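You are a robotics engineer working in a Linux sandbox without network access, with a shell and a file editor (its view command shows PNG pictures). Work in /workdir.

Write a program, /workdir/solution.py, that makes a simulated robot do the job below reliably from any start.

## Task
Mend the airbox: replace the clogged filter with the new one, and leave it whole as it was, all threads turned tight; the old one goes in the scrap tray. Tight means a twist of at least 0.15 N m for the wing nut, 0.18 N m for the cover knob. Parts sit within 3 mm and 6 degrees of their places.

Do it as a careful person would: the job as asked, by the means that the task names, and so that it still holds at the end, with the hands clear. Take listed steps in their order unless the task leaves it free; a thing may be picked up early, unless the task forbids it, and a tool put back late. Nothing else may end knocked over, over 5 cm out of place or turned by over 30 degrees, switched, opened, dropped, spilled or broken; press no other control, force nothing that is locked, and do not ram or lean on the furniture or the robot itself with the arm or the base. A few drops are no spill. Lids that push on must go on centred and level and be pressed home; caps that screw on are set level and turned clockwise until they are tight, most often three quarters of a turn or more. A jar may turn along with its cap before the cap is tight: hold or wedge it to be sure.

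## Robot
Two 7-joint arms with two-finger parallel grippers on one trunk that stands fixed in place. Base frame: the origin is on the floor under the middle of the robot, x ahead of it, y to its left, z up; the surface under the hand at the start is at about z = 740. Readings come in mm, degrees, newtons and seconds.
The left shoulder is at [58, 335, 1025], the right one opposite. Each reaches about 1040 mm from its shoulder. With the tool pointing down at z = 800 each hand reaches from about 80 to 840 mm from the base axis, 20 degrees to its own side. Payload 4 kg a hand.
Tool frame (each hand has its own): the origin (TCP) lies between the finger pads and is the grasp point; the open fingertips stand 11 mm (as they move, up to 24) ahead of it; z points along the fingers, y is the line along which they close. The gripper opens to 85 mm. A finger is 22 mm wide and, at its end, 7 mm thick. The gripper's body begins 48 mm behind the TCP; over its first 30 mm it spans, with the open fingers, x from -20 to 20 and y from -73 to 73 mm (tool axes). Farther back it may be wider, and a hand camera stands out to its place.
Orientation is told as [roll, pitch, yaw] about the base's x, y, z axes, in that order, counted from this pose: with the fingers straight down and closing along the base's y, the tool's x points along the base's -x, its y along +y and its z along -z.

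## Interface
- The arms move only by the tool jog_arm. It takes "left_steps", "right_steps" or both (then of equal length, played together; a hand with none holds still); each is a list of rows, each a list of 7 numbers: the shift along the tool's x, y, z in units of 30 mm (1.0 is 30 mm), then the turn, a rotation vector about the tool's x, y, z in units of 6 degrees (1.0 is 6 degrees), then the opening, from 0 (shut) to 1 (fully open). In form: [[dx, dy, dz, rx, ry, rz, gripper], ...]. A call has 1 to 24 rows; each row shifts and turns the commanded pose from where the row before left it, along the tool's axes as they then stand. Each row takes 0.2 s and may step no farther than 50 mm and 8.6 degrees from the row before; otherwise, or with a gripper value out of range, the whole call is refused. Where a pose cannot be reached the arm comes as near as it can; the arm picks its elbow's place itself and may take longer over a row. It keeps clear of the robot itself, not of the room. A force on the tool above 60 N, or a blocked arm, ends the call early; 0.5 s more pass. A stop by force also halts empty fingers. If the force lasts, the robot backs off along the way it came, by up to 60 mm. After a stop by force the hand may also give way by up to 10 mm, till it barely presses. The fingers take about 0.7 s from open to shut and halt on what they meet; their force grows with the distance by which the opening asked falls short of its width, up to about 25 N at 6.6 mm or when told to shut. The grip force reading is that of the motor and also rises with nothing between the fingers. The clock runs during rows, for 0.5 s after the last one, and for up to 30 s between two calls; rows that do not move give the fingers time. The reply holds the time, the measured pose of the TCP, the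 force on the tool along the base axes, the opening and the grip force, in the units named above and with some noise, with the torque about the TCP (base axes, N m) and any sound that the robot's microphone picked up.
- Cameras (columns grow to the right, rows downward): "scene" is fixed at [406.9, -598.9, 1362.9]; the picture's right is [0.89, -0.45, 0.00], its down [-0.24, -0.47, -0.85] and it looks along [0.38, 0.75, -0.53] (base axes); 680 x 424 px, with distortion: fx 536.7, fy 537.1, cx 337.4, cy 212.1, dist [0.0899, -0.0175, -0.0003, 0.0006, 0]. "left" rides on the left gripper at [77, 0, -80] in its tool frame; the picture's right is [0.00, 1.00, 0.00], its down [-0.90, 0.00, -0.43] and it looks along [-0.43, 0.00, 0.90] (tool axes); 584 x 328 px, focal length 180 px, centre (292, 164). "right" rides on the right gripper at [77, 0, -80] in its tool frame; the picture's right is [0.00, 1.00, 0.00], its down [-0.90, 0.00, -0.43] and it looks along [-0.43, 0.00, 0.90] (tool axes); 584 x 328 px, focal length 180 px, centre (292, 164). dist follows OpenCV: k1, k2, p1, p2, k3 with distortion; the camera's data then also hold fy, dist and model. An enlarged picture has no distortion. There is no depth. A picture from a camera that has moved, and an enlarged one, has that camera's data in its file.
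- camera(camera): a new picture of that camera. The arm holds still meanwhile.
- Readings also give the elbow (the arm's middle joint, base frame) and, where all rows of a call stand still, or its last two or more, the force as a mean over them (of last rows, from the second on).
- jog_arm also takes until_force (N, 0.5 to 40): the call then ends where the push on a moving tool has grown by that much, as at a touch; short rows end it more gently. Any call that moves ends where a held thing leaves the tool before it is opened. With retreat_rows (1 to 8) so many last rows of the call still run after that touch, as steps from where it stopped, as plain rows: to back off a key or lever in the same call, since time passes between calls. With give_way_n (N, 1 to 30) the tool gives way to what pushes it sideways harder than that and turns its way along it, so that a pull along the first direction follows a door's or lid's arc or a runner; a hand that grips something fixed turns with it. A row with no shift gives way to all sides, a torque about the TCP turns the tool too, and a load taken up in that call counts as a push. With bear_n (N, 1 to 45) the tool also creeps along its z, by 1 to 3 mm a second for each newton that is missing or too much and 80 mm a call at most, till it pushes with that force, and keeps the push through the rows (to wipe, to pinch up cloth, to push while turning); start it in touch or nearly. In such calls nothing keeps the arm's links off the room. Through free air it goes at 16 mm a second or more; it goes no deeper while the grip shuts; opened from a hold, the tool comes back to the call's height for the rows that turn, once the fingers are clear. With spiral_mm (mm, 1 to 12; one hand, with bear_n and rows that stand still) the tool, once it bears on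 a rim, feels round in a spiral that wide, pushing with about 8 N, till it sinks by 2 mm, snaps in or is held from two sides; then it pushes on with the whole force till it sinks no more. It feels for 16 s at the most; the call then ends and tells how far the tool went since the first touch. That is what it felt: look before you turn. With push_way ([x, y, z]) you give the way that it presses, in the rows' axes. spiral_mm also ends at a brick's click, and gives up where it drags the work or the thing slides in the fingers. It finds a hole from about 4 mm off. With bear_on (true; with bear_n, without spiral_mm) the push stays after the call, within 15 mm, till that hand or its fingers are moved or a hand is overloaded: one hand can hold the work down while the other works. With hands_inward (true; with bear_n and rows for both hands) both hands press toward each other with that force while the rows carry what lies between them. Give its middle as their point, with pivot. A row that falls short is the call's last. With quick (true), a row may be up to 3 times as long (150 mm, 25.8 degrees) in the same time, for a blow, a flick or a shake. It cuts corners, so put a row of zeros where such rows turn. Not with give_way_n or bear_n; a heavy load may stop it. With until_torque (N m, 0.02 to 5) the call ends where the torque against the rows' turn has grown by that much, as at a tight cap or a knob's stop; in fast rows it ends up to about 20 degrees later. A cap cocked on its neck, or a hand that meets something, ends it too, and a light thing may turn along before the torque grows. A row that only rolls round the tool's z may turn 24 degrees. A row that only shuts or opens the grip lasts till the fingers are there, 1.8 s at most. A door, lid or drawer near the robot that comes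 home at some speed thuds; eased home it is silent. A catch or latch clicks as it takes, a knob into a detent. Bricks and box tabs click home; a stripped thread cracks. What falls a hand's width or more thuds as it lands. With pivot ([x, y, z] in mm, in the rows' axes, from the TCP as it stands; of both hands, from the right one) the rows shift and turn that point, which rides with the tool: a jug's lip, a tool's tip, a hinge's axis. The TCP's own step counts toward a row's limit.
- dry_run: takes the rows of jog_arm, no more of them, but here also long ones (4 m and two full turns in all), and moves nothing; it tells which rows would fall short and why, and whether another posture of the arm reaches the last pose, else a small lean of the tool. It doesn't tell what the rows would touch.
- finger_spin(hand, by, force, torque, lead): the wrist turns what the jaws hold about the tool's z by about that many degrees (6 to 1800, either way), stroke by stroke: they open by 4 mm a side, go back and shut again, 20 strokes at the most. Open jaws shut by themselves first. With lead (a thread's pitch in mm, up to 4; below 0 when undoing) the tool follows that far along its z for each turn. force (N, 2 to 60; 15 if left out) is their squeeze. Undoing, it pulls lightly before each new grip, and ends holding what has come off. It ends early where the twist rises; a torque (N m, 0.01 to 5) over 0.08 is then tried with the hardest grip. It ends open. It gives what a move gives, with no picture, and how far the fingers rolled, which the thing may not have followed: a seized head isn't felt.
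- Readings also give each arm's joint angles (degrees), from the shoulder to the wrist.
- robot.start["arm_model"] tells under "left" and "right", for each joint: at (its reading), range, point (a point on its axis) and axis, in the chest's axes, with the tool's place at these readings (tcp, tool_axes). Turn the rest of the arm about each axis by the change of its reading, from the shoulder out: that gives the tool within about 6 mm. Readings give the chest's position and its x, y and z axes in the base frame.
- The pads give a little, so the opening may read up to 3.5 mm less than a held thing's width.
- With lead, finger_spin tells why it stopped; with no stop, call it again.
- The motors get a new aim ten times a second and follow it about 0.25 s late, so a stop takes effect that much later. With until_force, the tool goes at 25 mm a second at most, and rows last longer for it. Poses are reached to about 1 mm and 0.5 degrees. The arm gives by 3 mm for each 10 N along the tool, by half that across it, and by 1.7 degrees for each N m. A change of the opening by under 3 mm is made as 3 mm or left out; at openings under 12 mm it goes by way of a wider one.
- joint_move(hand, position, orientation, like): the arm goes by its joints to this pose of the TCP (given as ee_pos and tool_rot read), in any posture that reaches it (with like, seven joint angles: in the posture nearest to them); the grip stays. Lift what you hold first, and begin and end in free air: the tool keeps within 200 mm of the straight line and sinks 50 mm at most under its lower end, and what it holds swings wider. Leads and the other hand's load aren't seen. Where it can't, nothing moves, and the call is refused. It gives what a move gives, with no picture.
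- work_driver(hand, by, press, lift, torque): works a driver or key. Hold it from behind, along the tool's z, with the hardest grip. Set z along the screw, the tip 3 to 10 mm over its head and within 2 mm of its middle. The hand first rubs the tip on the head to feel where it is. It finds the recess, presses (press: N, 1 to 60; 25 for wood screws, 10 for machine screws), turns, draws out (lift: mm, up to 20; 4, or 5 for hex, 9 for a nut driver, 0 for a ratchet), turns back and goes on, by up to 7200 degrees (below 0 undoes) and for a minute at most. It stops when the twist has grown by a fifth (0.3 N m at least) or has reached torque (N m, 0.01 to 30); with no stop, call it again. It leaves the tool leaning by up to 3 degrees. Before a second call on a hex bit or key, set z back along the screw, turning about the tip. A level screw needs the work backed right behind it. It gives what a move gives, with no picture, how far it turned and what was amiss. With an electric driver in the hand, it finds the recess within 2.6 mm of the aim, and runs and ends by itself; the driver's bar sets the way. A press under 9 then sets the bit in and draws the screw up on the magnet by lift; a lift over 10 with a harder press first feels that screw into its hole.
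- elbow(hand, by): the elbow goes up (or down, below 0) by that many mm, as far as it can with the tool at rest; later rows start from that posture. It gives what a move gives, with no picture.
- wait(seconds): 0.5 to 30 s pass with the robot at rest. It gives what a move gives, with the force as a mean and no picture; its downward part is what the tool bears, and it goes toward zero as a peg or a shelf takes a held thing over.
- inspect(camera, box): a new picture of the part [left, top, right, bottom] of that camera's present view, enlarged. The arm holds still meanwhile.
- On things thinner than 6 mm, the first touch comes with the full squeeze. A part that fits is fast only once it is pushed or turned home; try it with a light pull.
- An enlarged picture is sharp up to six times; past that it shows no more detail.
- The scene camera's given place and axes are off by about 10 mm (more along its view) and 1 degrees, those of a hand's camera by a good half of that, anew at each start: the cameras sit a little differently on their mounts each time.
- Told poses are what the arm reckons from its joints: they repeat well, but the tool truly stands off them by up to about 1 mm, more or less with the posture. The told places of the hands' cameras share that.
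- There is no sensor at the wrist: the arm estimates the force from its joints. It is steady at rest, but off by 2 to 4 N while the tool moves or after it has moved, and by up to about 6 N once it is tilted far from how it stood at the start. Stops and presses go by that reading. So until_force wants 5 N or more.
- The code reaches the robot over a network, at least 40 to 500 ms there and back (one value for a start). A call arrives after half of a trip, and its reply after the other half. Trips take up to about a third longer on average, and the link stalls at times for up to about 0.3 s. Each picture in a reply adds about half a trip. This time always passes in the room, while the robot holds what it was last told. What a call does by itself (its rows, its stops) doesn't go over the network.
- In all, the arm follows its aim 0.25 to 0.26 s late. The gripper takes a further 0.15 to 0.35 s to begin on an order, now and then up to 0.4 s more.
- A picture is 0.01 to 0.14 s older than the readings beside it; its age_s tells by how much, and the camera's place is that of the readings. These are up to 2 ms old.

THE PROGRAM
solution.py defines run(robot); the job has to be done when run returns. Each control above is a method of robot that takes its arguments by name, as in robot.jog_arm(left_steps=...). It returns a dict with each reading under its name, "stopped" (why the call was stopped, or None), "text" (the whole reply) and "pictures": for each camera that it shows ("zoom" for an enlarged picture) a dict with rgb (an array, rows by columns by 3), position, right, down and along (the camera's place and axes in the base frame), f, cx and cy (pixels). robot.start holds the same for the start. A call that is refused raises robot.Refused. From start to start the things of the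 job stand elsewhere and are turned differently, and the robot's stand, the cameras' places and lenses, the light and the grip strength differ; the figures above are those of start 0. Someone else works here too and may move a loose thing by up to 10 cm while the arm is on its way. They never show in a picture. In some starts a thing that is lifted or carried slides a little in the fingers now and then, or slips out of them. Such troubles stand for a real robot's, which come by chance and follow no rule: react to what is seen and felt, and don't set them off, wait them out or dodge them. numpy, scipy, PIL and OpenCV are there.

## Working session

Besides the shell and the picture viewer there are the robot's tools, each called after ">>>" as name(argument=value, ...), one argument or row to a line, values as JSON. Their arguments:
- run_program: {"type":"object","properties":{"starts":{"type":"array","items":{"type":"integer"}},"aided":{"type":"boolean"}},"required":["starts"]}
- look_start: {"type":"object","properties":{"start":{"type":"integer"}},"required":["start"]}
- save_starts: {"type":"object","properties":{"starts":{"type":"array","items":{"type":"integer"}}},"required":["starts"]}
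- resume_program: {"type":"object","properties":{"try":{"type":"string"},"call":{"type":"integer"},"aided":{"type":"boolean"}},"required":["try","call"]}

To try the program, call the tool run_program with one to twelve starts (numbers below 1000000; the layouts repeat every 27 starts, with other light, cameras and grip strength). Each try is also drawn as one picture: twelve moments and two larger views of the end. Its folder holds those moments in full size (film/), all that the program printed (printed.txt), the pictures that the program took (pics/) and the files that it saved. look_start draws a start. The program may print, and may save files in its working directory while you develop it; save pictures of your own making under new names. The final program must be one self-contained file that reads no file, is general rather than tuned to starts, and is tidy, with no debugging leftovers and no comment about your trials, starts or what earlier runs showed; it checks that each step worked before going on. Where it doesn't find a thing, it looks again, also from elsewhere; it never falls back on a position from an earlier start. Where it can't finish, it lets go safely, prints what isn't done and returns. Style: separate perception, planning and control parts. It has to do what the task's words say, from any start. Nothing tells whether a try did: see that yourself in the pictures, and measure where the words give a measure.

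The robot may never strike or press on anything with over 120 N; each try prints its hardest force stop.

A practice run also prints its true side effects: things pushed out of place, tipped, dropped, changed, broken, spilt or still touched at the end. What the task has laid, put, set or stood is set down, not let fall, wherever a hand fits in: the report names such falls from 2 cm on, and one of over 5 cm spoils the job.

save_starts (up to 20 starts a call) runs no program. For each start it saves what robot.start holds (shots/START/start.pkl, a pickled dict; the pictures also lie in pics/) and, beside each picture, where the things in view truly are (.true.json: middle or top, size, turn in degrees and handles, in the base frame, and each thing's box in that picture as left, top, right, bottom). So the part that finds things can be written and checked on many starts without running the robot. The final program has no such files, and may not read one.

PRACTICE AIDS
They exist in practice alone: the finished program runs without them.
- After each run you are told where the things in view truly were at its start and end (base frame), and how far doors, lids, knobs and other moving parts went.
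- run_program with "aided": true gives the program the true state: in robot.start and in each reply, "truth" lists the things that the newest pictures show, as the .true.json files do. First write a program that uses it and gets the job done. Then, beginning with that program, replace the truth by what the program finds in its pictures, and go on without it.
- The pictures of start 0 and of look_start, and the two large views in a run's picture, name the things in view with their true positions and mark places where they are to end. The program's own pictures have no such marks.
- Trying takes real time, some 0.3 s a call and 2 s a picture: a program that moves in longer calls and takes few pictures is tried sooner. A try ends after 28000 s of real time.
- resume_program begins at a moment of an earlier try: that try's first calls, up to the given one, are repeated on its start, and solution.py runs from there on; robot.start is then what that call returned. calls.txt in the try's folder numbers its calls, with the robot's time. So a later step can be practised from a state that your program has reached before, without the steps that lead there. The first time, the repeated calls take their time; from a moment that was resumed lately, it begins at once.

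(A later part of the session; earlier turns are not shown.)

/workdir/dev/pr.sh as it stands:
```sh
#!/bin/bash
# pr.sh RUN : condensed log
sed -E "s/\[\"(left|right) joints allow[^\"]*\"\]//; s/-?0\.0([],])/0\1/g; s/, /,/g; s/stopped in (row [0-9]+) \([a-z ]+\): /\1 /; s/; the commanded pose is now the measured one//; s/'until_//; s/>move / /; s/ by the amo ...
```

```bash
cd /workdir; ls runs; ls runs/015_start0 | head -20; dev/pr.sh 015 | grep -v -E "settle|regrip|open |travel" | cut -c1-260 | head -120
```

```text
002_start0
004_start0
005_start0
006_start0
007_start0
008_start0
009_start0
010_start0
011_start0
012_start0
013_start0
015_start0
calls.txt
film
film.png
loc004.pkl
loc005.pkl
loc006.pkl
loc013.pkl
loc013k.pkl
loc017.pkl
loc021.pkl
loc021k.pkl
loc025.pkl
loc025k.pkl
loc029.pkl
loc029k.pkl
loc032k.pkl
loc096k.pkl
loc106.pkl
loc112.pkl
loc121.pkl
   LOC #4 scan>look cover ok shares [0.84,0.58,0.52] col 0.92 pose [597.97,51.86,780.83,-0.06,0.02,89.81] TRUE [600,50] 770.0 -90.0 0
   LOC #5 scan>look new filter ok shares [0.95,0.95,0.94] col 1.0 pose [678.4,-109.24,752.3,0.02,-0.02,-61.47] TRUE [681.0,-111.0] 740.0 -61.0 0
   LOC #6 scan>look scrap tray ok shares [0.99,0.97,0.97] col 1.0 pose [717.98,248.58,738.78,0.03,0,-75.81] TRUE [710,248.0] 740.0 -75.0 0
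#8 r park n1 d[0,0,0] r0 g85  -> [430.6,-162.2,1075.0] [0,-0.1,0] F[0,-0.3,0] Mz0.00 w85.1
#11 l measure_airbox n1 d[0,0,0] r-0 g85  -> [597.7,52.1,944.6] [0,0,42.4] F[-0.6,1.1,1.1] Mz-0.07 w85.1
   LOC #13 measure_airbox cover ok shares [0.91,0.91,0.47] col 0.91 pose [596.93,50.22,779.94,0.05,0.03,-90.55] TRUE [600,50] 770.0 -90.0 0
   LOC #13 measure_airbox cover knob ok shares [0.76,0.23,0.23] col 1.0 pose [596.93,50.27,877.15,0.05,0.03,-90.3] TRUE [600,50] 868.0 -90.0 0
#15 l measure_airbox n1 d[0,0,0] r-0 g85  -> [597.2,50.3,930] [0.2,-0.1,112.2] F[1.1,0.4,1.3] Mz-0.07 w85.1
   LOC #17 measure_airbox cover NONE shares [0.52,0.41,0.35] col 0.87 pose [598.93,46.98,771.61,0.01,0,-94.69] TRUE [600,50] 770.0 -90.0 0
#19 l measure_airbox n1 d[0,0,0] r-0 g85  -> [597.4,50.2,945.1] [-0.1,0.2,-172.9] F[-0.2,0.8,0.3] Mz-0.14 w85.1
   LOC #21 measure_airbox cover ok shares [0.95,0.58,0.55] col 0.91 pose [602.51,47.47,780.08,-0.03,0,-90.31] TRUE [600,50] 770.0 -90.0 0
   LOC #21 measure_airbox cover knob ok shares [0.87,0.32,0.16] col 1.0 pose [602.76,47.46,877.78,-0.03,-0.01,-90.21] TRUE [600,50] 868.0 -90.0 0
#23 l measure_airbox n1 d[0,0,0] r-0 g85  -> [602.8,47.3,925.1] [-0.1,-0.2,-98.1] F[0.3,1.0,-0.5] Mz0.04 w85.1
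   LOC #25 measure_airbox cover ok shares [0.9] col 0.91 pose [603.0,51.46,780.07,0,-0.03,-90.63] TRUE [600,50] 770.0 -90.0 0
   LOC #25 measure_airbox cover knob ok shares [0.78,0.31,0.23] col 1.0 pose [603.04,51.35,877.16,0,-0.03,-90.38] TRUE [600,50] 868.0 -90.0 0
#27 l measure_airbox n1 d[0,0,0] r-0 g85  -> [602.6,51.6,954.9] [0,0.2,152.7] F[-0.3,1.1,-1.6] Mz-0.03 w85.1
   LOC #29 measure_airbox cover ok shares [0.88,0.88,0.53] col 0.94 pose [600.32,46.55,780.19,-0.04,0.01,-90.06] TRUE [600,50] 770.0 -90.0 0
   LOC #29 measure_airbox cover knob ok shares [0.89,0.27,0.24] col 1.0 pose [600.53,46.38,877.87,-0.04,0.01,-90.3] TRUE [600,50] 868.0 -90.0 0
   CAL [-3.36,-0.8,9.68,0.52,0.25,-0.45] {'cover': [600.02,49.68,770,0,0,-89.89],'cover knob': [600.01,49.7,868.0,0,0,-89.81]} 0.36
done: find the airbox,the new filter and the tray
   LOC #32 take_off>find_on_stud>look cover knob ok shares [0.77,0.25,0.17] col 1.0 pose [600,50.11,867.58,0,0,-89.92] TRUE [600,50] 868.0 -90.0 0
#34 l take_off>unscrew>grasp n1 d[-0.5,-0.2,-12.9] r-0 g52  -> [600.1,49.5,916.1] [0.1,0.4,29.9] F[-0.8,0.2,-0.1] Mz-0.03 w52.4
#35 l take_off>unscrew>grasp n5 d[0.1,0.2,-22.5] r0 g52 {force': 12} -> [599.5,49.0,893.5] [0.3,-0.1,30.5] F[-0.9,-0.2,0.2] Mz0.01 w52.4
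#38 l take_off>unscrew>grasp>shut_on n2 d[0,0,0] r-0 g0  -> [600.1,49.8,893.6] [0.3,-0.1,30.5] F[0.9,-1.5,0] Mz-0.05 w33.3
#39 l take_off>unscrew>stroke>spin n24 d[0,0,0] r142 g0  -> [599.4,49.9,894.0] [0.1,-0.1,171.8] F[-0.5,0.5,-1.4] Mz-0.03 w33.3
#40 l take_off>unscrew>stroke>spin n21 d[0,0,3.5] r100 g0  -> [599.7,49.6,894.2] [0,-0.1,-87.6] F[-0.7,-2.4,-5.3] Mz-0.06 w33.3
#47 l take_off>unscrew>stroke>spin n17 d[0,0,3.5] r240 g0  -> [599.7,50.3,894.5] [0.1,0,-87.4] F[-1.9,1.0,-5.4] Mz0.04 w33.3
#53 l take_off>unscrew>stroke>spin n16 d[0,0,3.5] r240 g0  -> [599.7,49.8,895.6] [0.3,0,-88.0] F[-0.8,1.6,-9.1] Mz0.09 w32.5
#59 l take_off>unscrew>stroke>spin n16 d[0,0,3.5] r240 g0  -> [600,49.8,896.7] [0,0,-87.8] F[1.0,1.0,-8.8] Mz0.13 w33.3
#65 l take_off>unscrew>stroke>spin n16 d[0,0,3.5] r240 g0  -> [599.8,49.7,896.8] [0,0.1,-87.9] F[2.3,1.8,-8.5] Mz0.11 w33.3
#72 l take_off>unscrew>stroke>spin n17 d[0,0,3.5] r240 g0  -> [599.7,49.9,898.2] [-0.1,-0.1,-88.0] F[0.1,0.8,-5.6] Mz0.02 w32.8
#78 l take_off>unscrew>stroke>spin n17 d[0,0,3.5] r240 g0  -> [599.8,49.7,898.9] [0,0,-87.5] F[0.9,0.1,-7.6] Mz0.18 w33.3
#86 l take_off>unscrew>stroke>spin n16 d[0,0,3.5] r240 g0  -> [599.8,49.7,899.0] [0,-0.1,-87.6] F[0.1,2.2,-6.6] Mz0.05 w33.3
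#94 l take_off>unscrew>stroke>spin n16 d[0,0,3.5] r240 g0  -> [600.3,49.3,902.7] [0.1,0,-87.9] F[0.2,0.7,-2.8] Mz-0.13 w32.5
#95 l take_off n3 d[0,0,11.3] r0 g0 {force': 15} -> [600.7,49.8,913.9] [0.2,0,-87.9] F[0.3,1.3,-1.6] Mz-0.09 w32.5
   LOC #96 take_off>check_hold cover knob ok shares [0.72,0.57,0.36] col 1.0 pose [600.98,47.65,886.01,0.08,-1.51,-87.89] inhand [2.32,0.01,-27.53,-0.05,-1.41,-0.02] TRUE [601.0,50] 888.0 -88.0 0
#99 l put_down n8 d[0.7,0.6,-37.6] r-0 g0 {force': 8} -> [571.4,198.8,779.2] [-0.1,1.3,165.3] F[0.6,0.7,-1.2] Mz-0.06 w32.5
#100 l put_down>shift n14 d[0.4,0,-16.6] r-0 g0 {force': 6} -> [571.6,198.4,765.8] [-0.1,1.3,165.3] F[0.1,1.1,0.3] Mz0.03 w32.5 j7 31 STOP row 14 force
#102 l put_down n2 d[-1.5,-0.1,64.2] r-0 g52  -> [571.3,198.8,830.2] [-0.1,1.4,165.3] F[0,-0.3,-2.4] Mz0.05 w52.1
done: take off the cover knob
   LOC #106 take_off>find_on_stud>look cover ok shares [0.96,0.58,0.57] col 1.0 pose [600.18,49.7,770.18,-0.03,0,-89.81] TRUE [600,50] 770.0 -90.0 0
#108 l take_off>grasp n1 d[0.4,0.2,-17.2] r0 g56  -> [600.2,49.8,895.2] [0.1,0.3,90.1] F[-0.2,2.0,0] Mz-0.03 w56.0
#109 l take_off>grasp n4 d[0,0,-17.0] r0 g56 {force': 12} -> [600,49.9,878.6] [-0.2,-0.2,90.1] F[1.2,-0.6,0.5] Mz0.06 w56.0
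#110 l take_off>grasp>shut_on n2 d[0,0,0] r-0 g0  -> [600,49.8,878.7] [-0.2,-0.2,90.1] F[1.4,-0.3,0.2] Mz0.03 w38.1
#111 l take_off n24 d[0.4,-0.4,117.8] r0 g0 {force': 15} -> [599.6,49.6,996.0] [-0.2,-0.1,90.1] F[-0.3,0.9,-3.4] Mz-0.09 w38.1
   LOC #112 take_off>check_hold cover ok shares [0.82,0.81] col 1.0 pose [598.39,49.15,887.31,-0.12,0,-83.38] inhand [0.1,2.09,-108.55,-0.26,-0.18,-173.55] TRUE [600,50] 887.0 -90.0 0
#115 l put_down n8 d[1.0,0.4,-38.3] r0 g0 {force': 8} -> [450.4,170.8,860.1] [-0.6,-0.1,157.0] F[-0.5,0.1,-0.6] Mz-0.04 w38.1
#116 l put_down>shift n14 d[0,0.2,-16.5] r-0 g0 {force': 6} -> [451.5,171.7,848.7] [-0.3,-0.2,156.9] F[0,-0.2,0.2] Mz-0.01 w38.1 j7 28 STOP row 13 force
#118 l put_down n2 d[0.2,-0.2,45.0] r0 g56  -> [450.6,170.8,894.3] [-0.3,-0.1,156.9] F[0.2,0,-2.1] Mz0.03 w56.8
done: take off the cover
   LOC #121 take_off>find_on_stud>look wing nut ok shares [0.89,0.45,0.36] col 1.0 pose [600.77,49.58,830.94,0,0,-89.77] TRUE [600,50] 830.0 -90.0 0
#123 l take_off>unscrew>grasp n2 d[0.1,0,-35.3] r0 g50  -> [600.1,49.3,876.6] [0.1,-0.1,90.3] F[-0.7,1.3,1.5] Mz0.10 w49.6
#124 l take_off>unscrew>grasp n4 d[0.4,0.1,-19.7] r-0 g50 {force': 12} -> [600,49.6,856.7] [-0.1,0.5,90.3] F[1.2,0.5,-0.9] Mz0.09 w49.6
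#125 l take_off>unscrew>grasp>shut_on n2 d[0,0,0] r-0 g0  -> [599.9,49.6,857.1] [-0.1,0.5,90.3] F[1.3,0.2,-0.4] Mz0.06 w16.8
#126 l take_off>unscrew>stroke>spin n24 d[0,0,0] r140 g0  -> [600,50.2,857.4] [0.3,-0.1,-129.5] F[-0.6,0.1,0] Mz-0.05 w15.7
#127 l take_off>unscrew>stroke>spin n6 d[0,0,3.5] r12 g0  -> [599.9,50.3,857.4] [0.3,-0.1,-118.0] F[1.0,0.5,-7.5] Mz-0.10 w15.7
#136 l take_off>unscrew>stroke>spin n14 d[0,0,3.5] r180 g0  -> [599.6,50.1,857.3] [0.3,-0.2,-117.5] F[1.4,2.0,-6.5] Mz0.02 w15.7
#142 l take_off>unscrew>stroke>spin n13 d[0,0,3.5] r180 g0  -> [599.5,49.8,858.6] [0,0,-117.9] F[1.5,0.9,-10.4] Mz0.02 w15.7
#149 l take_off>unscrew>stroke>spin n13 d[0,0,3.5] r180 g0  -> [599.6,49.7,859.7] [0.1,-0.2,-117.8] F[0,1.7,-8.3] Mz0.03 w15.7
#156 l take_off>unscrew>stroke>spin n13 d[0,0,3.5] r180 g0  -> [600,50.6,858.9] [0.1,0.1,-117.5] F[-0.2,4.2,-5.8] Mz-0.11 w15.7
#162 l take_off>unscrew>stroke>spin n14 d[0,0,3.5] r181 g0  -> [599.9,50.3,860.7] [0.2,-0.2,-117.8] F[-2.8,1.8,-7.4] Mz-0.05 w15.7
#171 l take_off>unscrew>stroke>spin n13 d[0,0,3.5] r180 g0  -> [599.7,50,861.0] [0.4,-0.3,-117.7] F[1.2,1.1,-8.3] Mz0.07 w15.7
#180 l take_off>unscrew>stroke>spin n14 d[0,0,3.5] r180 g0  -> [599.7,50.7,861.6] [0.4,-0.2,-117.7] F[1.9,3.3,-8.5] Mz0.05 w15.7
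#186 l take_off>unscrew>stroke>spin n14 d[0,0,3.5] r180 g0  -> [599.6,50.1,862.7] [0.4,-0.1,-117.6] F[-1.1,1.7,-8.1] Mz0.16 w15.7
#192 l take_off>unscrew>stroke>spin n13 d[0,0,3.5] r180 g0  -> [599.6,50,863.2] [0.3,0.1,-117.5] F[-0.1,2.2,-6.3] Mz-0.04 w15.7
#201 l take_off>unscrew>stroke>spin n14 d[0,0,3.5] r180 g0  -> [599.7,49.7,862.9] [0.4,-0.3,-117.7] F[0.7,1.1,-7.3] Mz-0.04 w15.7
#207 l take_off>unscrew>stroke>spin n13 d[0,0,3.5] r180 g0  -> [599.7,50.3,864.7] [0.4,-0.3,-117.9] F[1.3,1.5,-7.8] Mz-0.02 w15.7
#213 l take_off>unscrew>stroke>spin n14 d[0,0,3.5] r180 g0  -> [599.9,49.7,868.9] [0.4,-0.4,-117.8] F[0.1,1.2,-1.1] Mz-0.13 w15.7
#214 l take_off n10 d[0.3,0.3,45.1] r0 g0 {force': 15} -> [600,50.4,914.3] [0.5,-0.3,-117.8] F[0,1.0,-0.8] Mz-0.20 w15.7
   LOC #215 take_off>check_hold wing nut NONE shares [0.57,0.45,0.41] col 1.0 pose [600.85,51.26,888.45,0.41,-0.47,-115.57] inhand [-1.12,-0.14,-25.49,0.02,-0.04,2.19] TRUE [600,50] 887.0 39.0 1
#218 l put_down n8 d[0.1,0.5,-37.1] r-0 g0 {force': 8} -> [464.2,50.1,778.3] [0.1,-0.1,100.1] F[0.7,-0.1,0.6] Mz0.11 w15.7
#219 l put_down>shift n15 d[0,0,-17.3] r-0 g0 {force': 6} -> [463.7,50.1,767.5] [0.1,-0.1,100.1] F[-0.2,1.4,0.9] Mz0.01 w15.7 j7 74 STOP row 14 force
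#221 l put_down n2 d[0.1,0.1,62.5] r0 g50  -> [463.4,50.6,829.6] [0,-0.1,100.1] F[0.2,1.1,-1.8] Mz0.02 w50.1
done: take off the wing nut
   LOC #225 take_off>find_on_stud>look sealing plate ok shares [0.98] col 1.0 pose [600.02,49.36,820.72,-0.01,0,-88.73] TRUE [600,50] 820.0 -90.0 0
#227 l take_off>grasp n2 d[-0.4,-0.3,-53.5] r0 g60  -> [600.2,48.8,859.1] [0,0,151.3] F[-0.5,1.0,-0.6] Mz0.06 w59.9
#228 l take_off>grasp n3 d[0.4,-0.4,-13.4] r-0 g60 {force': 12} -> [600.1,48.8,845.1] [0,-0.1,151.3] F[-0.3,0.7,-0.5] Mz0.06 w59.9
#231 l take_off>grasp>shut_on n2 d[0,0,0] r-0 g0  -> [600.1,49.1,845.6] [0,-0.1,151.3] F[0.3,1.2,-1.0] Mz0.03 w42.0
#232 l take_off n14 d[0.1,0,67.3] r-0 g0 {force': 15} -> [599.8,49.5,913.3] [0,-0.1,151.3] F[-0.7,0.5,-0.2] Mz-0.18 w42.0
   LOC #233 take_off>check_hold sealing plate ok shares [0.97] col 1.0 pose [599.29,49.75,887.36,0,-0.23,152.02] inhand [1.25,-0.04,-25.73,-0.01,-0.02,0.7] TRUE [599.0,50] 887.0 -90.0 0
#236 l put_down n8 d[0.8,0.6,-37.0] r0 g0 {force': 8} -> [540.7,304.1,778.1] [0,-0.3,176.7] F[0,1.1,0.1] Mz-0.02 w42.0
#237 l put_down>shift n15 d[-0.1,0,-17.4] r-0 g0 {force': 6} -> [540.9,304.8,765.6] [0,-0.3,176.8] F[-0.3,1.0,-0.2] Mz0.00 w42.0 j7 41 STOP row 14 force
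#239 l put_down n2 d[0.3,0,64.4] r-0 g60  -> [540.3,303.8,830] [0,-0.2,176.8] F[0.2,0.9,-0.6] Mz0.09 w59.9
done: take off the sealing plate
   LOC #241 find_on_table>look scrap tray ok shares [0.94,0.94,0.93] col 0.83 pose [708.77,249.6,730.01,0,0,-75.38] TRUE [710,248.0] 740.0 -75.0 0
   LOC #244 take_off>find_on_stud>look clogged filter ok shares [0.93,0.92,0.54] col 1.0 pose [599.77,49.43,770.02,-0.01,0,-89.81] TRUE [600,50] 770.0 -90.0 0
#246 l take_off>grasp n2 d[0.7,0.4,-66.6] r0 g66  -> [600.6,50.1,847.6] [-0.1,0,90.1] F[-0.8,0.1,-0.1] Mz0.06 w66.1
#247 l take_off>grasp n3 d[-0.7,0.9,-12.6] r0 g66 {force': 12} -> [599.7,48.7,834.9] [-0.1,0,90.1] F[0.1,1.0,-0.1] Mz0.05 w66.1
#253 l take_off>grasp>shut_on n2 d[0,0,0] r-0 g0  -> [600.3,49.3,835.2] [-0.1,0,90.5] F[0.7,0,0] Mz-0.03 w54.0
#254 l take_off n24 d[0,-0.2,118.0] r-0 g0 {force': 15} -> [599.8,50.1,953.1] [-0.1,0,90.5] F[0.2,-0.1,-2.7] Mz0.00 w54.0
   LOC #255 take_off>check_hold clogged filter ok shares [0.96] col 1.0 pose [600.42,50.17,887.44,0,-0.06,-89.31] inhand [0.39,-0.05,-65.16,0.01,-0.14,-179.85] TRUE [600,50] 888.0 -90.0 0
#258 l put_down n8 d[-1.2,0.6,-37.5] r-0 g0 {force': 8} -> [707.5,249.1,820.7] [0,-0.4,104.9] F[-0.3,1.4,-1.3] Mz0.03 w54.0
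#259 l put_down>shift n14 d[-0.1,0,-16.5] r0 g0 {force': 6} -> [708.6,249.3,809.2] [0.1,0,104.3] F[0.4,0.3,1.5] Mz0.01 w54.0 j7 83 STOP row 14 force
#261 l put_down n2 d[0,0.1,45.0] r0 g66  -> [707.8,248.6,854.8] [0.1,0,104.4] F[-0.3,0.4,-1.1] Mz-0.05 w66.4
done: put the clogged filter in the tray
#262 l bring_near>pick_up>make_room_for>park n3 d[0,0.1,85.2] r0 g66  -> [707.8,248.4,939.1] [0.1,0,104.4] F[-0.3,-0.2,-1.0] Mz0.03 w66.4
   LOC #265 bring_near>pick_up>find_on_table>look new filter ok shares [0.94,0.5,0.45] col 1.0 pose [688.96,-112.79,743.55,0,-0.01,-60.63] TRUE [681.0,-111.0] 740.0 -61.0 0
#268 r bring_near>pick_up>grasp n1 d[-0.1,-0.5,-32.3] r0 g66  -> [689.0,-113.0,817.2] [0,-0.1,119.8] F[0.3,0.4,1.3] Mz-0.02 w66.4
#269 r bring_near>pick_up>grasp n3 d[0.2,-0.1,-12.2] r-0 g66 {force': 12} -> [689.7,-112.1,806.2] [0,-0.1,119.3] F[0.4,0.4,2.6] Mz0.06 w66.4
#272 r bring_near>pick_up>grasp>shut_on n2 d[0,0,0] r-0 g0  -> [689.2,-112.4,806.2] [0,0,119.2] F[0.8,0.3,2.8] Mz-0.05 w54.0
#273 r bring_near>pick_up>shift n4 d[0,0,25.0] r-0 g0  -> [688.9,-112.7,830.7] [0,0,119.2] F[-0.1,1.1,-1.1] Mz-0.07 w54.0
   LOC #274 bring_near>pick_up>check_hold new filter ok shares [0.94,0.71] col 1.0 pose [693.17,-108.34,767.6,0.04,0.61,-59.81] inhand [2.38,-6.96,-63.01,0.05,0.51,-179.07] TRUE [686.0,-108.0] 764.0 -61.0 0
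the new filter left the fingers; looking for it again
#278 r back_off>shift n1 d[0,-0.2,20] r0 g66  -> [585.2,-124.7,871.8] [-0.5,0.2,166.1] F[0.7,1.3,0.7] Mz-0.07 w66.1
   LOC #281 bring_near>pick_up>find_on_table>look new filter NONE shares [0.3,0.28,0.25] col 0.35 pose [597.45,-120.09,745.67,0,0,52.22] TRUE [616.0,-119.0] 740.0 -28.0 0
the new filter is not where it was; looking around
   LOC #283 bring_near>pick_up>find_on_table>search>scan>look new filter ok shares [0.96,0.96,0.5] col 1.0 pose [620.97,-114.08,744.08,0,-0.02,-27.35] TRUE [616.0,-119.0] 740.0 -28.0 0
   LOC #285 bring_near>pick_up>find_on_table>look new filter ok shares [0.94,0.94,0.94] col 1.0 pose [622.31,-115.9,743.63,0,-0.02,-27.23] TRUE [616.0,-119.0] 740.0 -28.0 0
#288 r bring_near>pick_up>grasp n1 d[-0.6,0.7,-32.4] r0 g66  -> [622.9,-116.2,817.3] [0,0,152.7] F[0.1,2.1,0.1] Mz0.00 w66.1
#289 r bring_near>pick_up>grasp n3 d[0.7,0,-12.3] r0 g66 {force': 12} -> [621.8,-116.0,805.6] [0,0,152.7] F[0.2,2.1,-0.4] Mz-0.09 w66.1
#292 r bring_near>pick_up>grasp>shut_on n2 d[0,0,0] r-0 g0  -> [622.4,-115.4,805.0] [0,0,152.7] F[0,1.4,0.2] Mz-0.10 w54.0
#293 r bring_near>pick_up>shift n4 d[0,0,25.0] r-0 g0  -> [622.7,-115.9,830.1] [0,0.1,152.7] F[-0.7,0.5,-1.5] Mz-0.12 w54.0
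   LOC #294 bring_near>pick_up>check_hold new filter ok shares [0.83,0.69,0.52] col 1.0 pose [623.55,-109.56,769.45,0.2,2.96,-27.05] inhand [2.49,-7.15,-61.06,0.18,2.86,-179.78] TRUE [619.0,-114.0] 765.0 -27.0 0
#297 r bring_near>put_down n8 d[1.2,0.4,-38.9] r0 g0 {force': 8} -> [498.3,-137.2,812.7] [0.1,3.0,-154.6] F[0.3,1.4,-0.4] Mz0.03 w54.0
#298 r bring_near>put_down>shift n14 d[0.9,0,-16.6] r-0 g0 {force': 6} -> [499.1,-136.8,805.1] [0.1,3.0,-154.6] F[-0.6,0.1,0.3] Mz-0.02 w54.0 j7 -7 STOP row 11 force
#300 r bring_near>put_down n2 d[-2.4,0.1,44.9] r0 g66  -> [497.4,-137.3,851.1] [0.1,3.0,-154.6] F[0.2,-0.5,-1.1] Mz-0.05 w66.4
#301 r pick_up>make_room_for>park n3 d[-4.7,0.2,88.8] r-0 g66  -> [498.5,-137.0,940] [0.1,3.0,-154.6] F[0.9,-0.2,-1.4] Mz-0.03 w66.4
   LOC #304 pick_up>find_on_table>look new filter ok shares [0.99,0.99,0.99] col 1.0 pose [495.58,-138.16,739.69,0,0.02,25.82] TRUE [496.0,-138.0] 740.0 26.0 0
#306 l pick_up>grasp n1 d[-0.8,-0.2,-32.0] r0 g66  -> [496.0,-138.4,817.5] [0.4,-0.1,-154.4] F[0,0,-1.2] Mz0.08 w66.4
#307 l pick_up>grasp n3 d[0.3,-0.5,-12.5] r0 g66 {force': 12} -> [495.4,-138.6,805.3] [0.1,0.3,-154.0] F[-0.7,-0.6,0.3] Mz0.02 w66.4
```

```bash
cd /workdir; dev/pr.sh 015 | grep -v -E "settle|regrip|open |travel" | cut -c1-260 | tail -n +121
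```

```text
#313 l pick_up>grasp>shut_on n2 d[0,0,0] r-0 g0  -> [496.2,-137.6,804.4] [0.1,0.3,-154.0] F[-1.0,0.6,-0.2] Mz0.05 w54.0
#314 l pick_up>shift n4 d[-0.1,0,25.0] r0 g0  -> [496.4,-137.7,830] [0.1,0.3,-153.9] F[-0.8,-0.3,-1.1] Mz-0.01 w54.0
   LOC #315 pick_up>check_hold new filter ok shares [0.98,0.97] col 1.0 pose [495.53,-138.44,765.0,-0.04,0.25,25.88] inhand [1.89,-0.11,-64.71,0.07,0.39,179.79] TRUE [496.0,-138.0] 765.0 26.0 0
   LOC #318 lower_onto_stud>check_hold new filter ok shares [0.94,0.64,0.64] col 1.0 pose [600.2,49.06,887.56,-0.17,-0.09,-89.85] inhand [1.48,-0.22,-64.52,0.19,0.07,179.77] TRUE [600,49.0] 887.0 -90.0 0
#319 l lower_onto_stud n1 d[0.1,0.1,0.4] r0 g0  -> [599.8,48.0,952.7] [0.3,0.2,90.4] F[-0.5,-0.6,-2.0] Mz0.01 w54.0
#320 l lower_onto_stud n24 d[0.5,-0.6,-94.4] r-0 g0 {force': 8} -> [599.5,47.9,858.9] [0.3,0.3,90.4] F[0,0.4,0] Mz0.17 w54.0
#321 l lower_onto_stud n4 d[0.1,-0.1,-15.7] r-0 g0 {force': 8} -> [599.7,47.2,843.3] [0.3,0.3,90.4] F[-0.2,0.9,-1.1] Mz-0.04 w54.0
#327 l lower_onto_stud>shift n9 d[0,0,-8.8] r0 g0 {force': 7} -> [599.7,48.6,834.6] [0.2,0.2,90.4] F[-1.8,0.7,1.4] Mz0.12 w54.0
#329 l mount n3 d[-0.4,0.3,79.6] r-0 g66  -> [599.7,48.6,913.2] [0.2,0.2,90.4] F[-0.3,-0.4,-1.3] Mz0.03 w66.4
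   LOC #331 find_on_stud>look new filter ok shares [0.96,0.56,0.53] col 1.0 pose [600.01,49.01,770.16,0,-0.01,-89.68] TRUE [600,49.0] 770.0 -90.0 0
done: fit the new filter
   LOC #334 pick_up>find_on_table>look sealing plate ok shares [0.97] col 1.0 pose [540.47,304.68,740.3,0,-0.01,177.61] TRUE [540,305.0] 740.0 -65.0 0
#336 l pick_up>grasp n2 d[0.5,-0.1,-50.7] r0 g60  -> [540.1,304.3,776.9] [-0.2,-0.1,177.9] F[0.2,0.6,0.8] Mz0.03 w60.5
#337 l pick_up>grasp n3 d[-0.4,-0.4,-11.9] r-0 g60 {force': 12} -> [541.1,305.2,766.2] [0.1,0.4,177.3] F[0.9,0,-2.5] Mz-0.11 w60.5
#341 l pick_up>grasp>shut_on n2 d[0,0,0] r-0 g0  -> [540.5,304.9,764.9] [0,0.4,177.4] F[0.2,1.1,-1.5] Mz-0.17 w42.0
#342 l pick_up>shift n4 d[-0.2,0,25.0] r0 g0  -> [540.6,305.0,789.6] [0,0.4,177.3] F[-1.0,1.6,-2.3] Mz0.06 w42.0
   LOC #343 pick_up>check_hold sealing plate ok shares [0.95] col 1.0 pose [540.12,304.93,764.58,0.05,-0.42,177.63] inhand [1.29,-0.01,-25.04,0.05,-0.71,0.24] TRUE [540,305.0] 765.0 -65.0 0
   LOC #346 lower_onto_stud>check_hold sealing plate ok shares [0.97] col 1.0 pose [601.23,48.79,888.31,0.43,0.16,150.33] inhand [1.29,-0.02,-25.02,0.06,-0.56,0.24] TRUE [601.0,49.0] 888.0 -92.0 1
#347 l lower_onto_stud n1 d[0.2,-0.1,0.8] r-0 g0  -> [601.2,49.6,913.9] [-0.1,0.7,149.7] F[-1.6,0.4,-1.4] Mz-0.14 w42.0
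#348 l lower_onto_stud n2 d[0.1,0.6,-6.9] r0 g0 {force': 8} -> [601.2,49.8,908.1] [0,0.8,149.8] F[0.3,0.4,-1.0] Mz-0.01 w42.0
#354 l lower_onto_stud>shift n10 d[0.1,0,-9.5] r-0 g0 {force': 7} -> [600.3,49.8,898.3] [0,0.6,149.8] F[0,-0.4,-0.1] Mz-0.01 w42.0
#355 l lower_onto_stud n8 d[-0.6,0.3,-28.3] r0 g0 {force': 8} -> [601.3,48.9,870.1] [0.1,0.6,149.8] F[-0.3,0.3,-0.1] Mz0.07 w42.0
#361 l lower_onto_stud>shift n8 d[0.1,0,-7.8] r0 g0 {force': 7} -> [600.6,48.9,865.7] [0,0.6,149.8] F[-1.5,0.2,-1.6] Mz-0.08 w42.0 j7 18 STOP row 8 force
#362 l lower_onto_stud n2 d[0,0,0] r-0 g0 {'bear_n': 8,'spiral_mm': 3} -> [600.8,48.9,844.7] [0,0.3,149.9] F[-0.2,0.4,0.3] Mz0.09 w42.0 j7 18 STOP row 2 it sank and bears again,or is held from two sides ["left joints allow a turn about the tool's z of: [200,-2
#364 l mount n2 d[-0.4,0,68.4] r-0 g60  -> [601.3,49.0,911.8] [0,0.3,149.9] F[0.8,-0.9,-0.3] Mz-0.06 w59.9
   LOC #366 find_on_stud>look sealing plate ok shares [0.97] col 1.0 pose [600.81,49.07,820.41,0,-0.02,149.85] TRUE [601.0,50] 820.0 -92.0 0
done: fit the sealing plate
   LOC #370 pick_up>find_on_table>look wing nut ok shares [0.85,0.45,0.44] col 1.0 pose [464.39,49.09,741.88,0,0,77.39] TRUE [464.0,50] 740.0 -103.0 0
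#372 l pick_up>grasp n2 d[-0.4,0.2,-43.4] r0 g50  -> [464.3,48.8,787.2] [-0.1,0,77.4] F[0.3,0.1,-1.8] Mz-0.07 w50.1
#373 l pick_up>grasp n5 d[0.3,0,-21.2] r-0 g50 {force': 12} -> [464.3,49.4,765.5] [0,-0.1,77.4] F[-0.4,0.1,0.4] Mz-0.01 w50.1
#374 l pick_up>grasp>shut_on n2 d[0,0,0] r-0 g0  -> [464.2,49.5,765.6] [0,-0.1,77.4] F[-0.4,0.2,0.5] Mz-0.01 w16.8
#375 l pick_up>shift n4 d[0,0,25.0] r0 g0  -> [464.8,49.7,791.1] [0,-0.1,77.4] F[0.2,1.3,-1.1] Mz-0.05 w16.8
   LOC #376 pick_up>check_hold wing nut ok shares [0.92,0.44,0.31] col 1.0 pose [465.08,48.47,766.27,0.07,0.27,77.2] inhand [-0.37,-0.06,-24.54,0.02,0.35,-0.28] TRUE [465.0,50] 765.0 -103.0 0
the wing nut left the fingers; looking for it again
#380 l back_off>shift n1 d[0,0.1,20] r-0 g50  -> [501.0,50.3,930.2] [0.3,0,120.5] F[-1.2,0.1,-2.2] Mz-0.08 w50.1
   LOC #382 pick_up>find_on_table>look wing nut ok shares [0.91,0.44,0.42] col 1.0 pose [491.99,50.55,741.36,0,0,71.12] TRUE [492.0,52.0] 740.0 -109.0 0
#384 l pick_up>grasp n2 d[-0.4,-0.4,-44.1] r-0 g50  -> [491.4,50.1,786.1] [0.3,0.2,70.9] F[-0.5,1.4,-0.5] Mz0.02 w50.1
#385 l pick_up>grasp n5 d[0.7,-0.5,-20.1] r0 g50 {force': 12} -> [491.6,50.2,767.0] [-0.1,-0.1,71.4] F[0,0.3,-1.0] Mz-0.04 w50.1
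#391 l pick_up>grasp>shut_on n2 d[0,0,0] r-0 g0  -> [492.6,50.3,765.9] [-0.1,-0.1,71.4] F[0.5,-0.9,0.2] Mz-0.09 w16.8
#392 l pick_up>shift n4 d[0,0,25.0] r-0 g0  -> [491.7,50.6,790.9] [-0.1,-0.1,71.4] F[1.1,2.6,-1.4] Mz-0.11 w16.8
   LOC #393 pick_up>check_hold wing nut ok shares [0.93,0.42,0.38] col 1.0 pose [492.31,50.22,765.53,0.23,0.12,70.8] inhand [0.23,-0.08,-25.17,0.26,0.27,-0.63] TRUE [493.0,51.0] 765.0 -109.0 0
   LOC #396 lower_onto_stud>check_hold wing nut ok shares [0.88] col 1.0 pose [601.35,49.77,888.73,0.24,0.24,-119.85] inhand [-0.36,-0.1,-24.57,0.35,0.76,-0.53] TRUE [601.0,49.0] 887.0 60.0 1
#397 l lower_onto_stud n1 d[0.3,-0.4,-1.4] r0 g0  -> [600.2,49.9,912.1] [-0.5,-0.4,-119.4] F[-0.6,0.1,0.7] Mz-0.04 w16.8
#398 l lower_onto_stud n2 d[0.3,0.2,-5.5] r0 g0 {force': 8} -> [599.3,48.9,906.2] [-0.6,-1.0,-119.4] F[-0.5,0,0.2] Mz0.06 w16.8
#404 l lower_onto_stud>shift n10 d[-0.1,0.1,-9.2] r-0 g0 {force': 7} -> [600.3,49.0,898.3] [-0.5,-0.9,-119.4] F[-0.9,1.9,-0.5] Mz0.05 w16.8
#405 l lower_onto_stud n8 d[-0.8,-0.1,-28.7] r0 g0 {force': 8} -> [600.4,49.3,868.7] [-0.5,-1.0,-119.4] F[-0.9,0.9,0] Mz0.06 w16.8
#411 l lower_onto_stud>shift n10 d[-0.2,0.1,-9.1] r0 g0 {force': 7} -> [600.6,49.8,867.3] [-0.5,-0.9,-119.4] F[-0.3,1.1,-0.7] Mz-0.06 w16.8 j7 -65 STOP row 9 force
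#412 l lower_onto_stud n2 d[0,0,0] r-0 g0 {'bear_n': 8,'spiral_mm': 3} -> [600.2,50.5,862.6] [-1.0,-1.1,-119.4] F[-0.7,0.4,-0.4] Mz0.04 w16.8 j7 -65 STOP row 2 it sank and bears again,or is held from two sides ["left joints allow a turn about the tool's z of: 
#413 l start_thread n22 d[-0.6,2.5,-2.1] r-176 g0  -> [598.9,49.0,861.9] [-0.8,-0.9,64.5] F[-3.5,1.4,2.8] Mz0.05 w16.8
#414 l start_thread>shift n4 d[0.1,-0.1,4.0] r0 g0  -> [598.9,49.0,861.9] [-0.7,-0.9,64.6] F[-2.3,0,-4.6] Mz0.00 w16.8
#423 l screw_down>stroke>spin n10 d[0,0,0] r-182 g0 {torque': 0.25} -> [598.9,49.0,862.7] [-1.0,-0.9,61.8] F[-1.8,-2.5,0.1] Mz0.00 w16.8
#429 l screw_down>stroke>spin n9 d[0,0,0] r-180 g0 {torque': 0.25} -> [599.4,49.2,861.8] [-0.8,-0.8,62.1] F[-4.9,-1.3,-0.5] Mz-0.03 w16.8
#437 l screw_down>stroke>spin n10 d[0,0,0] r-180 g0 {torque': 0.25} -> [599.3,49.5,861.7] [-1.0,-1.3,62.2] F[-4.0,1.3,-1.2] Mz0.08 w16.8
#442 l screw_down>stroke>spin n10 d[0,0,0] r-180 g0 {torque': 0.25} -> [599.2,49.5,861.4] [-1.0,-0.8,62.1] F[-3.2,-2.8,-0.6] Mz-0.10 w16.8
#448 l screw_down>stroke>spin n9 d[0,0,0] r-180 g0 {torque': 0.25} -> [599.4,49.4,860.2] [-0.9,-1.0,61.9] F[-1.8,-2.5,-0.1] Mz0.08 w16.8
#453 l screw_down>stroke>spin n9 d[0,0,0] r-180 g0 {torque': 0.25} -> [599.4,49.7,860.5] [-0.4,1.4,-172.1] F[-0.3,-1.2,-1.7] Mz-0.11 w16.8 j7 -25 STOP row 4 the torque grew 
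#454 l screw_down n3 d[0,0,0] r-0 g0  -> [599.3,49.7,860.5] [-0.3,1.5,-172.0] F[0,-0.7,-1.8] Mz-0.11 w16.8
#455 l screw_down>spin n10 d[0,0,0] r-15 g0 {torque': 0.2} -> [599.3,49.6,860.5] [-0.7,1.4,173.1] F[-0.8,0.5,-0.4] Mz-0.17 w16.8
#456 l screw_down n3 d[0,0,0] r-0 g0  -> [599.3,49.6,860.5] [-0.7,1.4,173.1] F[-0.7,0.4,-0.4] Mz-0.17 w16.8
#457 l screw_down>spin n10 d[0,0,0] r-15 g0 {torque': 0.2} -> [599.3,49.6,860.5] [-0.8,1.4,171.4] F[-1.7,0.3,-0.9] Mz0.15 w16.8 j7 -10 STOP row 3 the torque grew 
#458 l screw_down n3 d[0,0,0] r-0 g0  -> [599.3,49.6,860.5] [-0.8,1.4,171.4] F[-1.6,0.4,-0.9] Mz0.15 w16.8
#459 l screw_down>spin n10 d[0,0,0] r-15 g0 {torque': 0.2} -> [599.3,49.6,860.4] [-1.1,1.1,156.6] F[-0.4,0.8,-1.3] Mz0.04 w16.8
#461 l mount n2 d[-1.0,-1.0,52.6] r-0 g50  -> [599.5,49.4,912.4] [-1.1,1.1,156.6] F[-1.0,-0.8,-0.6] Mz0.13 w49.6
   LOC #463 find_on_stud>look wing nut ok shares [0.9,0.29,0.26] col 1.0 pose [600.5,50.14,834.43,0,0,161.04] TRUE [600,50] 834.0 -19.0 0
stopping: the wing nut is not home
#465 l give_up n1 d[-0.1,0,25.6] r-0 g62  -> [599.8,49.2,939.2] [0,0.2,-143.6] F[-0.8,-1.1,-2.3] Mz-0.06 w61.6
#467 r give_up n1 d[0,0,0] r-0 g78  -> [350.6,-399.6,1030.7] [0,-0.1,168.6] F[0.4,0.1,-0.7] Mz0.00 w78.4
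not done: fit the wing nut; fit the cover; fit the cover knob
real seconds 708
```

View /workdir/runs/015_start0/film.png

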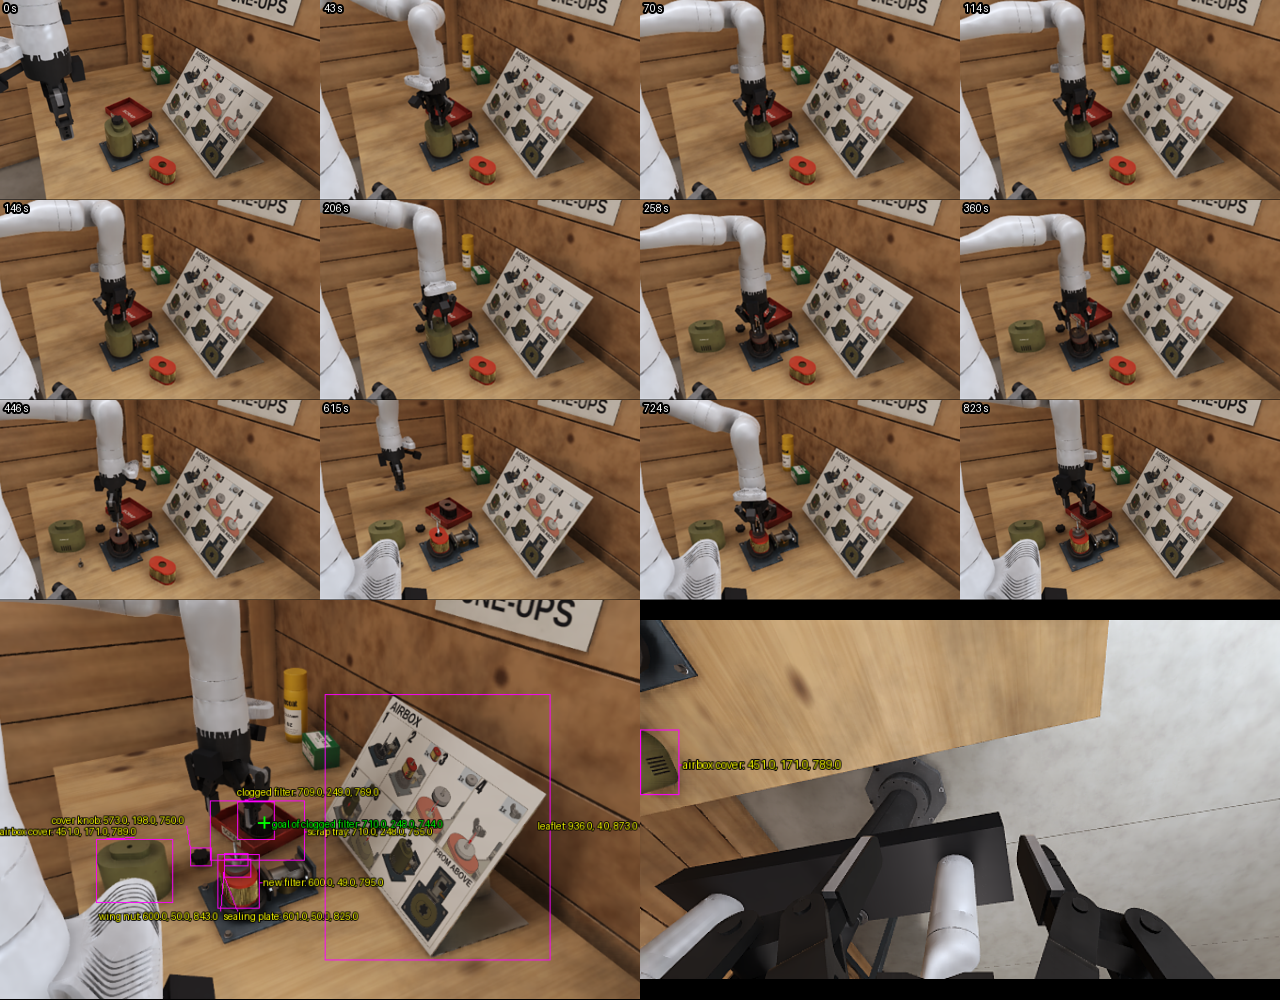

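```bash
cd /workdir; nproc; head -c 1500 runs/015_start0/calls.txt; echo; grep -E "^#(4[0-9]|5[0-3]) " runs/015_start0/printed.txt | cut -c1-230 | sed -E "s/take_off>unscrew>//"
```

```text
2
1 0.1 s camera
2 0.4 s camera
3 0.6 s camera
4 2.1 s inspect
5 3.0 s inspect
6 3.6 s inspect
7 4.0 s camera
8 4.9 s jog_arm
9 7.6 s jog_arm
10 9.6 s jog_arm
11 10.5 s jog_arm
12 10.7 s camera
13 10.9 s inspect
14 13.9 s jog_arm
15 14.8 s jog_arm
16 15.0 s camera
17 15.2 s inspect
18 18.3 s jog_arm
19 19.1 s jog_arm
20 19.3 s camera
21 19.6 s inspect
22 22.8 s jog_arm
23 23.7 s jog_arm
24 23.9 s camera
25 24.1 s inspect
26 28.1 s jog_arm
27 29.0 s jog_arm
28 29.1 s camera
29 29.4 s inspect
30 31.7 s jog_arm
31 32.8 s jog_arm
32 32.9 s inspect
33 37.2 s jog_arm
34 38.1 s jog_arm
35 39.8 s jog_arm
36 40.9 s jog_arm
37 41.9 s jog_arm
38 43.4 s jog_arm
39 48.9 s jog_arm
40 53.7 s jog_arm
41 55.6 s jog_arm
42 60.0 s jog_arm
43 61.0 s jog_arm
44 62.1 s jog_arm
45 63.2 s jog_arm
46 65.3 s jog_arm
47 70.3 s jog_arm
48 72.2 s jog_arm
49 76.4 s jog_arm
50 77.4 s jog_arm
51 78.5 s jog_arm
52 80.2 s jog_arm
53 85.0 s jog_arm
54 86.9 s jog_arm
55 91.0 s jog_arm
56 92.0 s jog_arm
57 93.1 s jog_arm
58 95.1 s jog_arm
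59 99.9 s jog_arm
60 102.0 s jog_arm
61 106.0 s jog_arm
62 107.1 s jog_arm
63 108.2 s jog_arm
64 109.7 s jog_arm
65 114.4 s jog_arm
66 116.3 s jog_arm
67 120.6 s jog_arm
68 121.7 s jog_arm
69 122.8 s jog_arm
70 123.9 s jog_arm
71 125.8 s jog_arm
72 130.8 s jog_arm
73 132.7 s jog_arm
74 136.8 s jog_arm
75 137.9 s jog_arm
76 139.0 s jog_arm
77 140.6 s jog_arm
78 145.5 s jog_arm
79 147.4 s jog_arm
80 151.6 s jog_arm
81 152.6 s jog_arm
82 153.7 s jog_arm
83 154.8 s jog_arm
84 155.8 s
#40 t54 l set_aside>stroke>spin n21 d[-0.0, 0.0, 3.5] r100 g0  -> [599.7, 49.6, 894.2] [0.0, -0.1, -87.6] F[-0.7, -2.4, -5.3] Mz-0.06 w33.3 j7 -111  ["left joints allow a turn about the tool's z of: [320.0, -80.0]
#41 t56 l set_aside>regrip>open n2 d[-0.0, 0.0, -0.0] r-0 g52  -> [599.8, 49.6, 894.3] [0.0, -0.1, -87.6] F[-0.8, 0.7, -0.6] Mz-0.02 w52.1 j7 -111  ["left joints allow a turn about the tool's z of: [320.0, -80.0]"
#42 t60 l set_aside>regrip>spin n13 d[-0.0, 0.0, -0.0] r-240 g52  -> [600.0, 50.5, 897.3] [-0.1, -0.2, 31.7] F[-0.5, 0.2, -0.4] Mz-0.09 w52.1 j7 95  ["left joints allow a turn about the tool's z of: [90.0, -310.0]
#43 t61 l set_aside>regrip>settle>move n2 d[-0.3, -0.4, -1.8] r0 g52  -> [600.5, 49.7, 895.3] [0.0, -0.2, 32.0] F[-0.6, -0.3, -0.3] Mz-0.15 w52.1 j7 95  ["left joints allow a turn about the tool's z of: [90.0, -31
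#44 t62 l set_aside>regrip>settle>move n2 d[-0.3, 0.2, -0.6] r0 g52  -> [599.5, 49.7, 895.2] [0.0, -0.2, 32.0] F[-0.2, 0.8, -0.4] Mz-0.02 w52.1 j7 95  ["left joints allow a turn about the tool's z of: [90.0, -320.
#45 t63 l set_aside>regrip>settle>move n2 d[0.3, -0.2, -0.6] r0 g52  -> [599.7, 49.6, 893.7] [0.0, -0.2, 32.0] F[0.1, 0.8, 0.2] Mz0.09 w52.1 j7 95  ["left joints allow a turn about the tool's z of: [90.0, -320.0]"
#46 t65 l set_aside>regrip>shut_on n2 d[-0.0, 0.0, -0.0] r-0 g0  -> [599.6, 49.7, 893.9] [0.1, -0.1, 31.9] F[0.4, 0.5, 0.4] Mz0.10 w33.3 j7 95  ["left joints allow a turn about the tool's z of: [90.0, -320.0]"]
#47 t70 l set_aside>stroke>spin n17 d[-0.0, 0.0, 3.5] r240 g0  -> [599.7, 50.3, 894.5] [0.1, 0.0, -87.4] F[-1.9, 1.0, -5.4] Mz0.04 w33.3 j7 -93  ["left joints allow a turn about the tool's z of: [310.0, -90.0]"]
#48 t72 l set_aside>regrip>open n2 d[-0.0, 0.0, -0.0] r-0 g52  -> [599.7, 50.3, 894.6] [0.1, 0.0, -87.3] F[0.0, 0.4, -0.7] Mz-0.03 w52.1 j7 -93  ["left joints allow a turn about the tool's z of: [310.0, -90.0]"]
#49 t76 l set_aside>regrip>spin n13 d[-0.0, 0.0, -0.0] r-240 g52  -> [600.1, 49.7, 897.6] [0.3, -0.2, 32.4] F[-0.6, 0.4, 0.0] Mz-0.05 w52.1 j7 93  ["left joints allow a turn about the tool's z of: [90.0, -310.0]"]
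#50 t77 l set_aside>regrip>settle>move n2 d[-0.1, 0.0, -1.6] r-0 g52  -> [600.0, 49.6, 896.2] [0.3, -0.2, 32.5] F[-1.2, 0.4, 0.3] Mz0.06 w52.1 j7 93  ["left joints allow a turn about the tool's z of: [90.0, -310.0
#51 t78 l set_aside>regrip>settle>move n2 d[0.0, 0.0, -0.8] r0 g52  -> [600.1, 49.5, 895.0] [0.3, -0.2, 32.5] F[-1.2, -0.2, 0.6] Mz0.04 w52.1 j7 93  ["left joints allow a turn about the tool's z of: [90.0, -310.0]
#52 t80 l set_aside>regrip>shut_on n2 d[-0.0, 0.0, -0.0] r-0 g0  -> [599.9, 49.8, 895.0] [0.4, -0.2, 32.5] F[-2.3, 1.3, 1.0] Mz-0.02 w32.5 j7 93  ["left joints allow a turn about the tool's z of: [90.0, -310.0]"]
#53 t85 l set_aside>stroke>spin n16 d[-0.0, 0.0, 3.5] r240 g0  -> [599.7, 49.8, 895.6] [0.3, 0.0, -88.0] F[-0.8, 1.6, -9.1] Mz0.09 w32.5 j7 -91  ["left joints allow a turn about the tool's z of: [310.0, -90.0]"]
```

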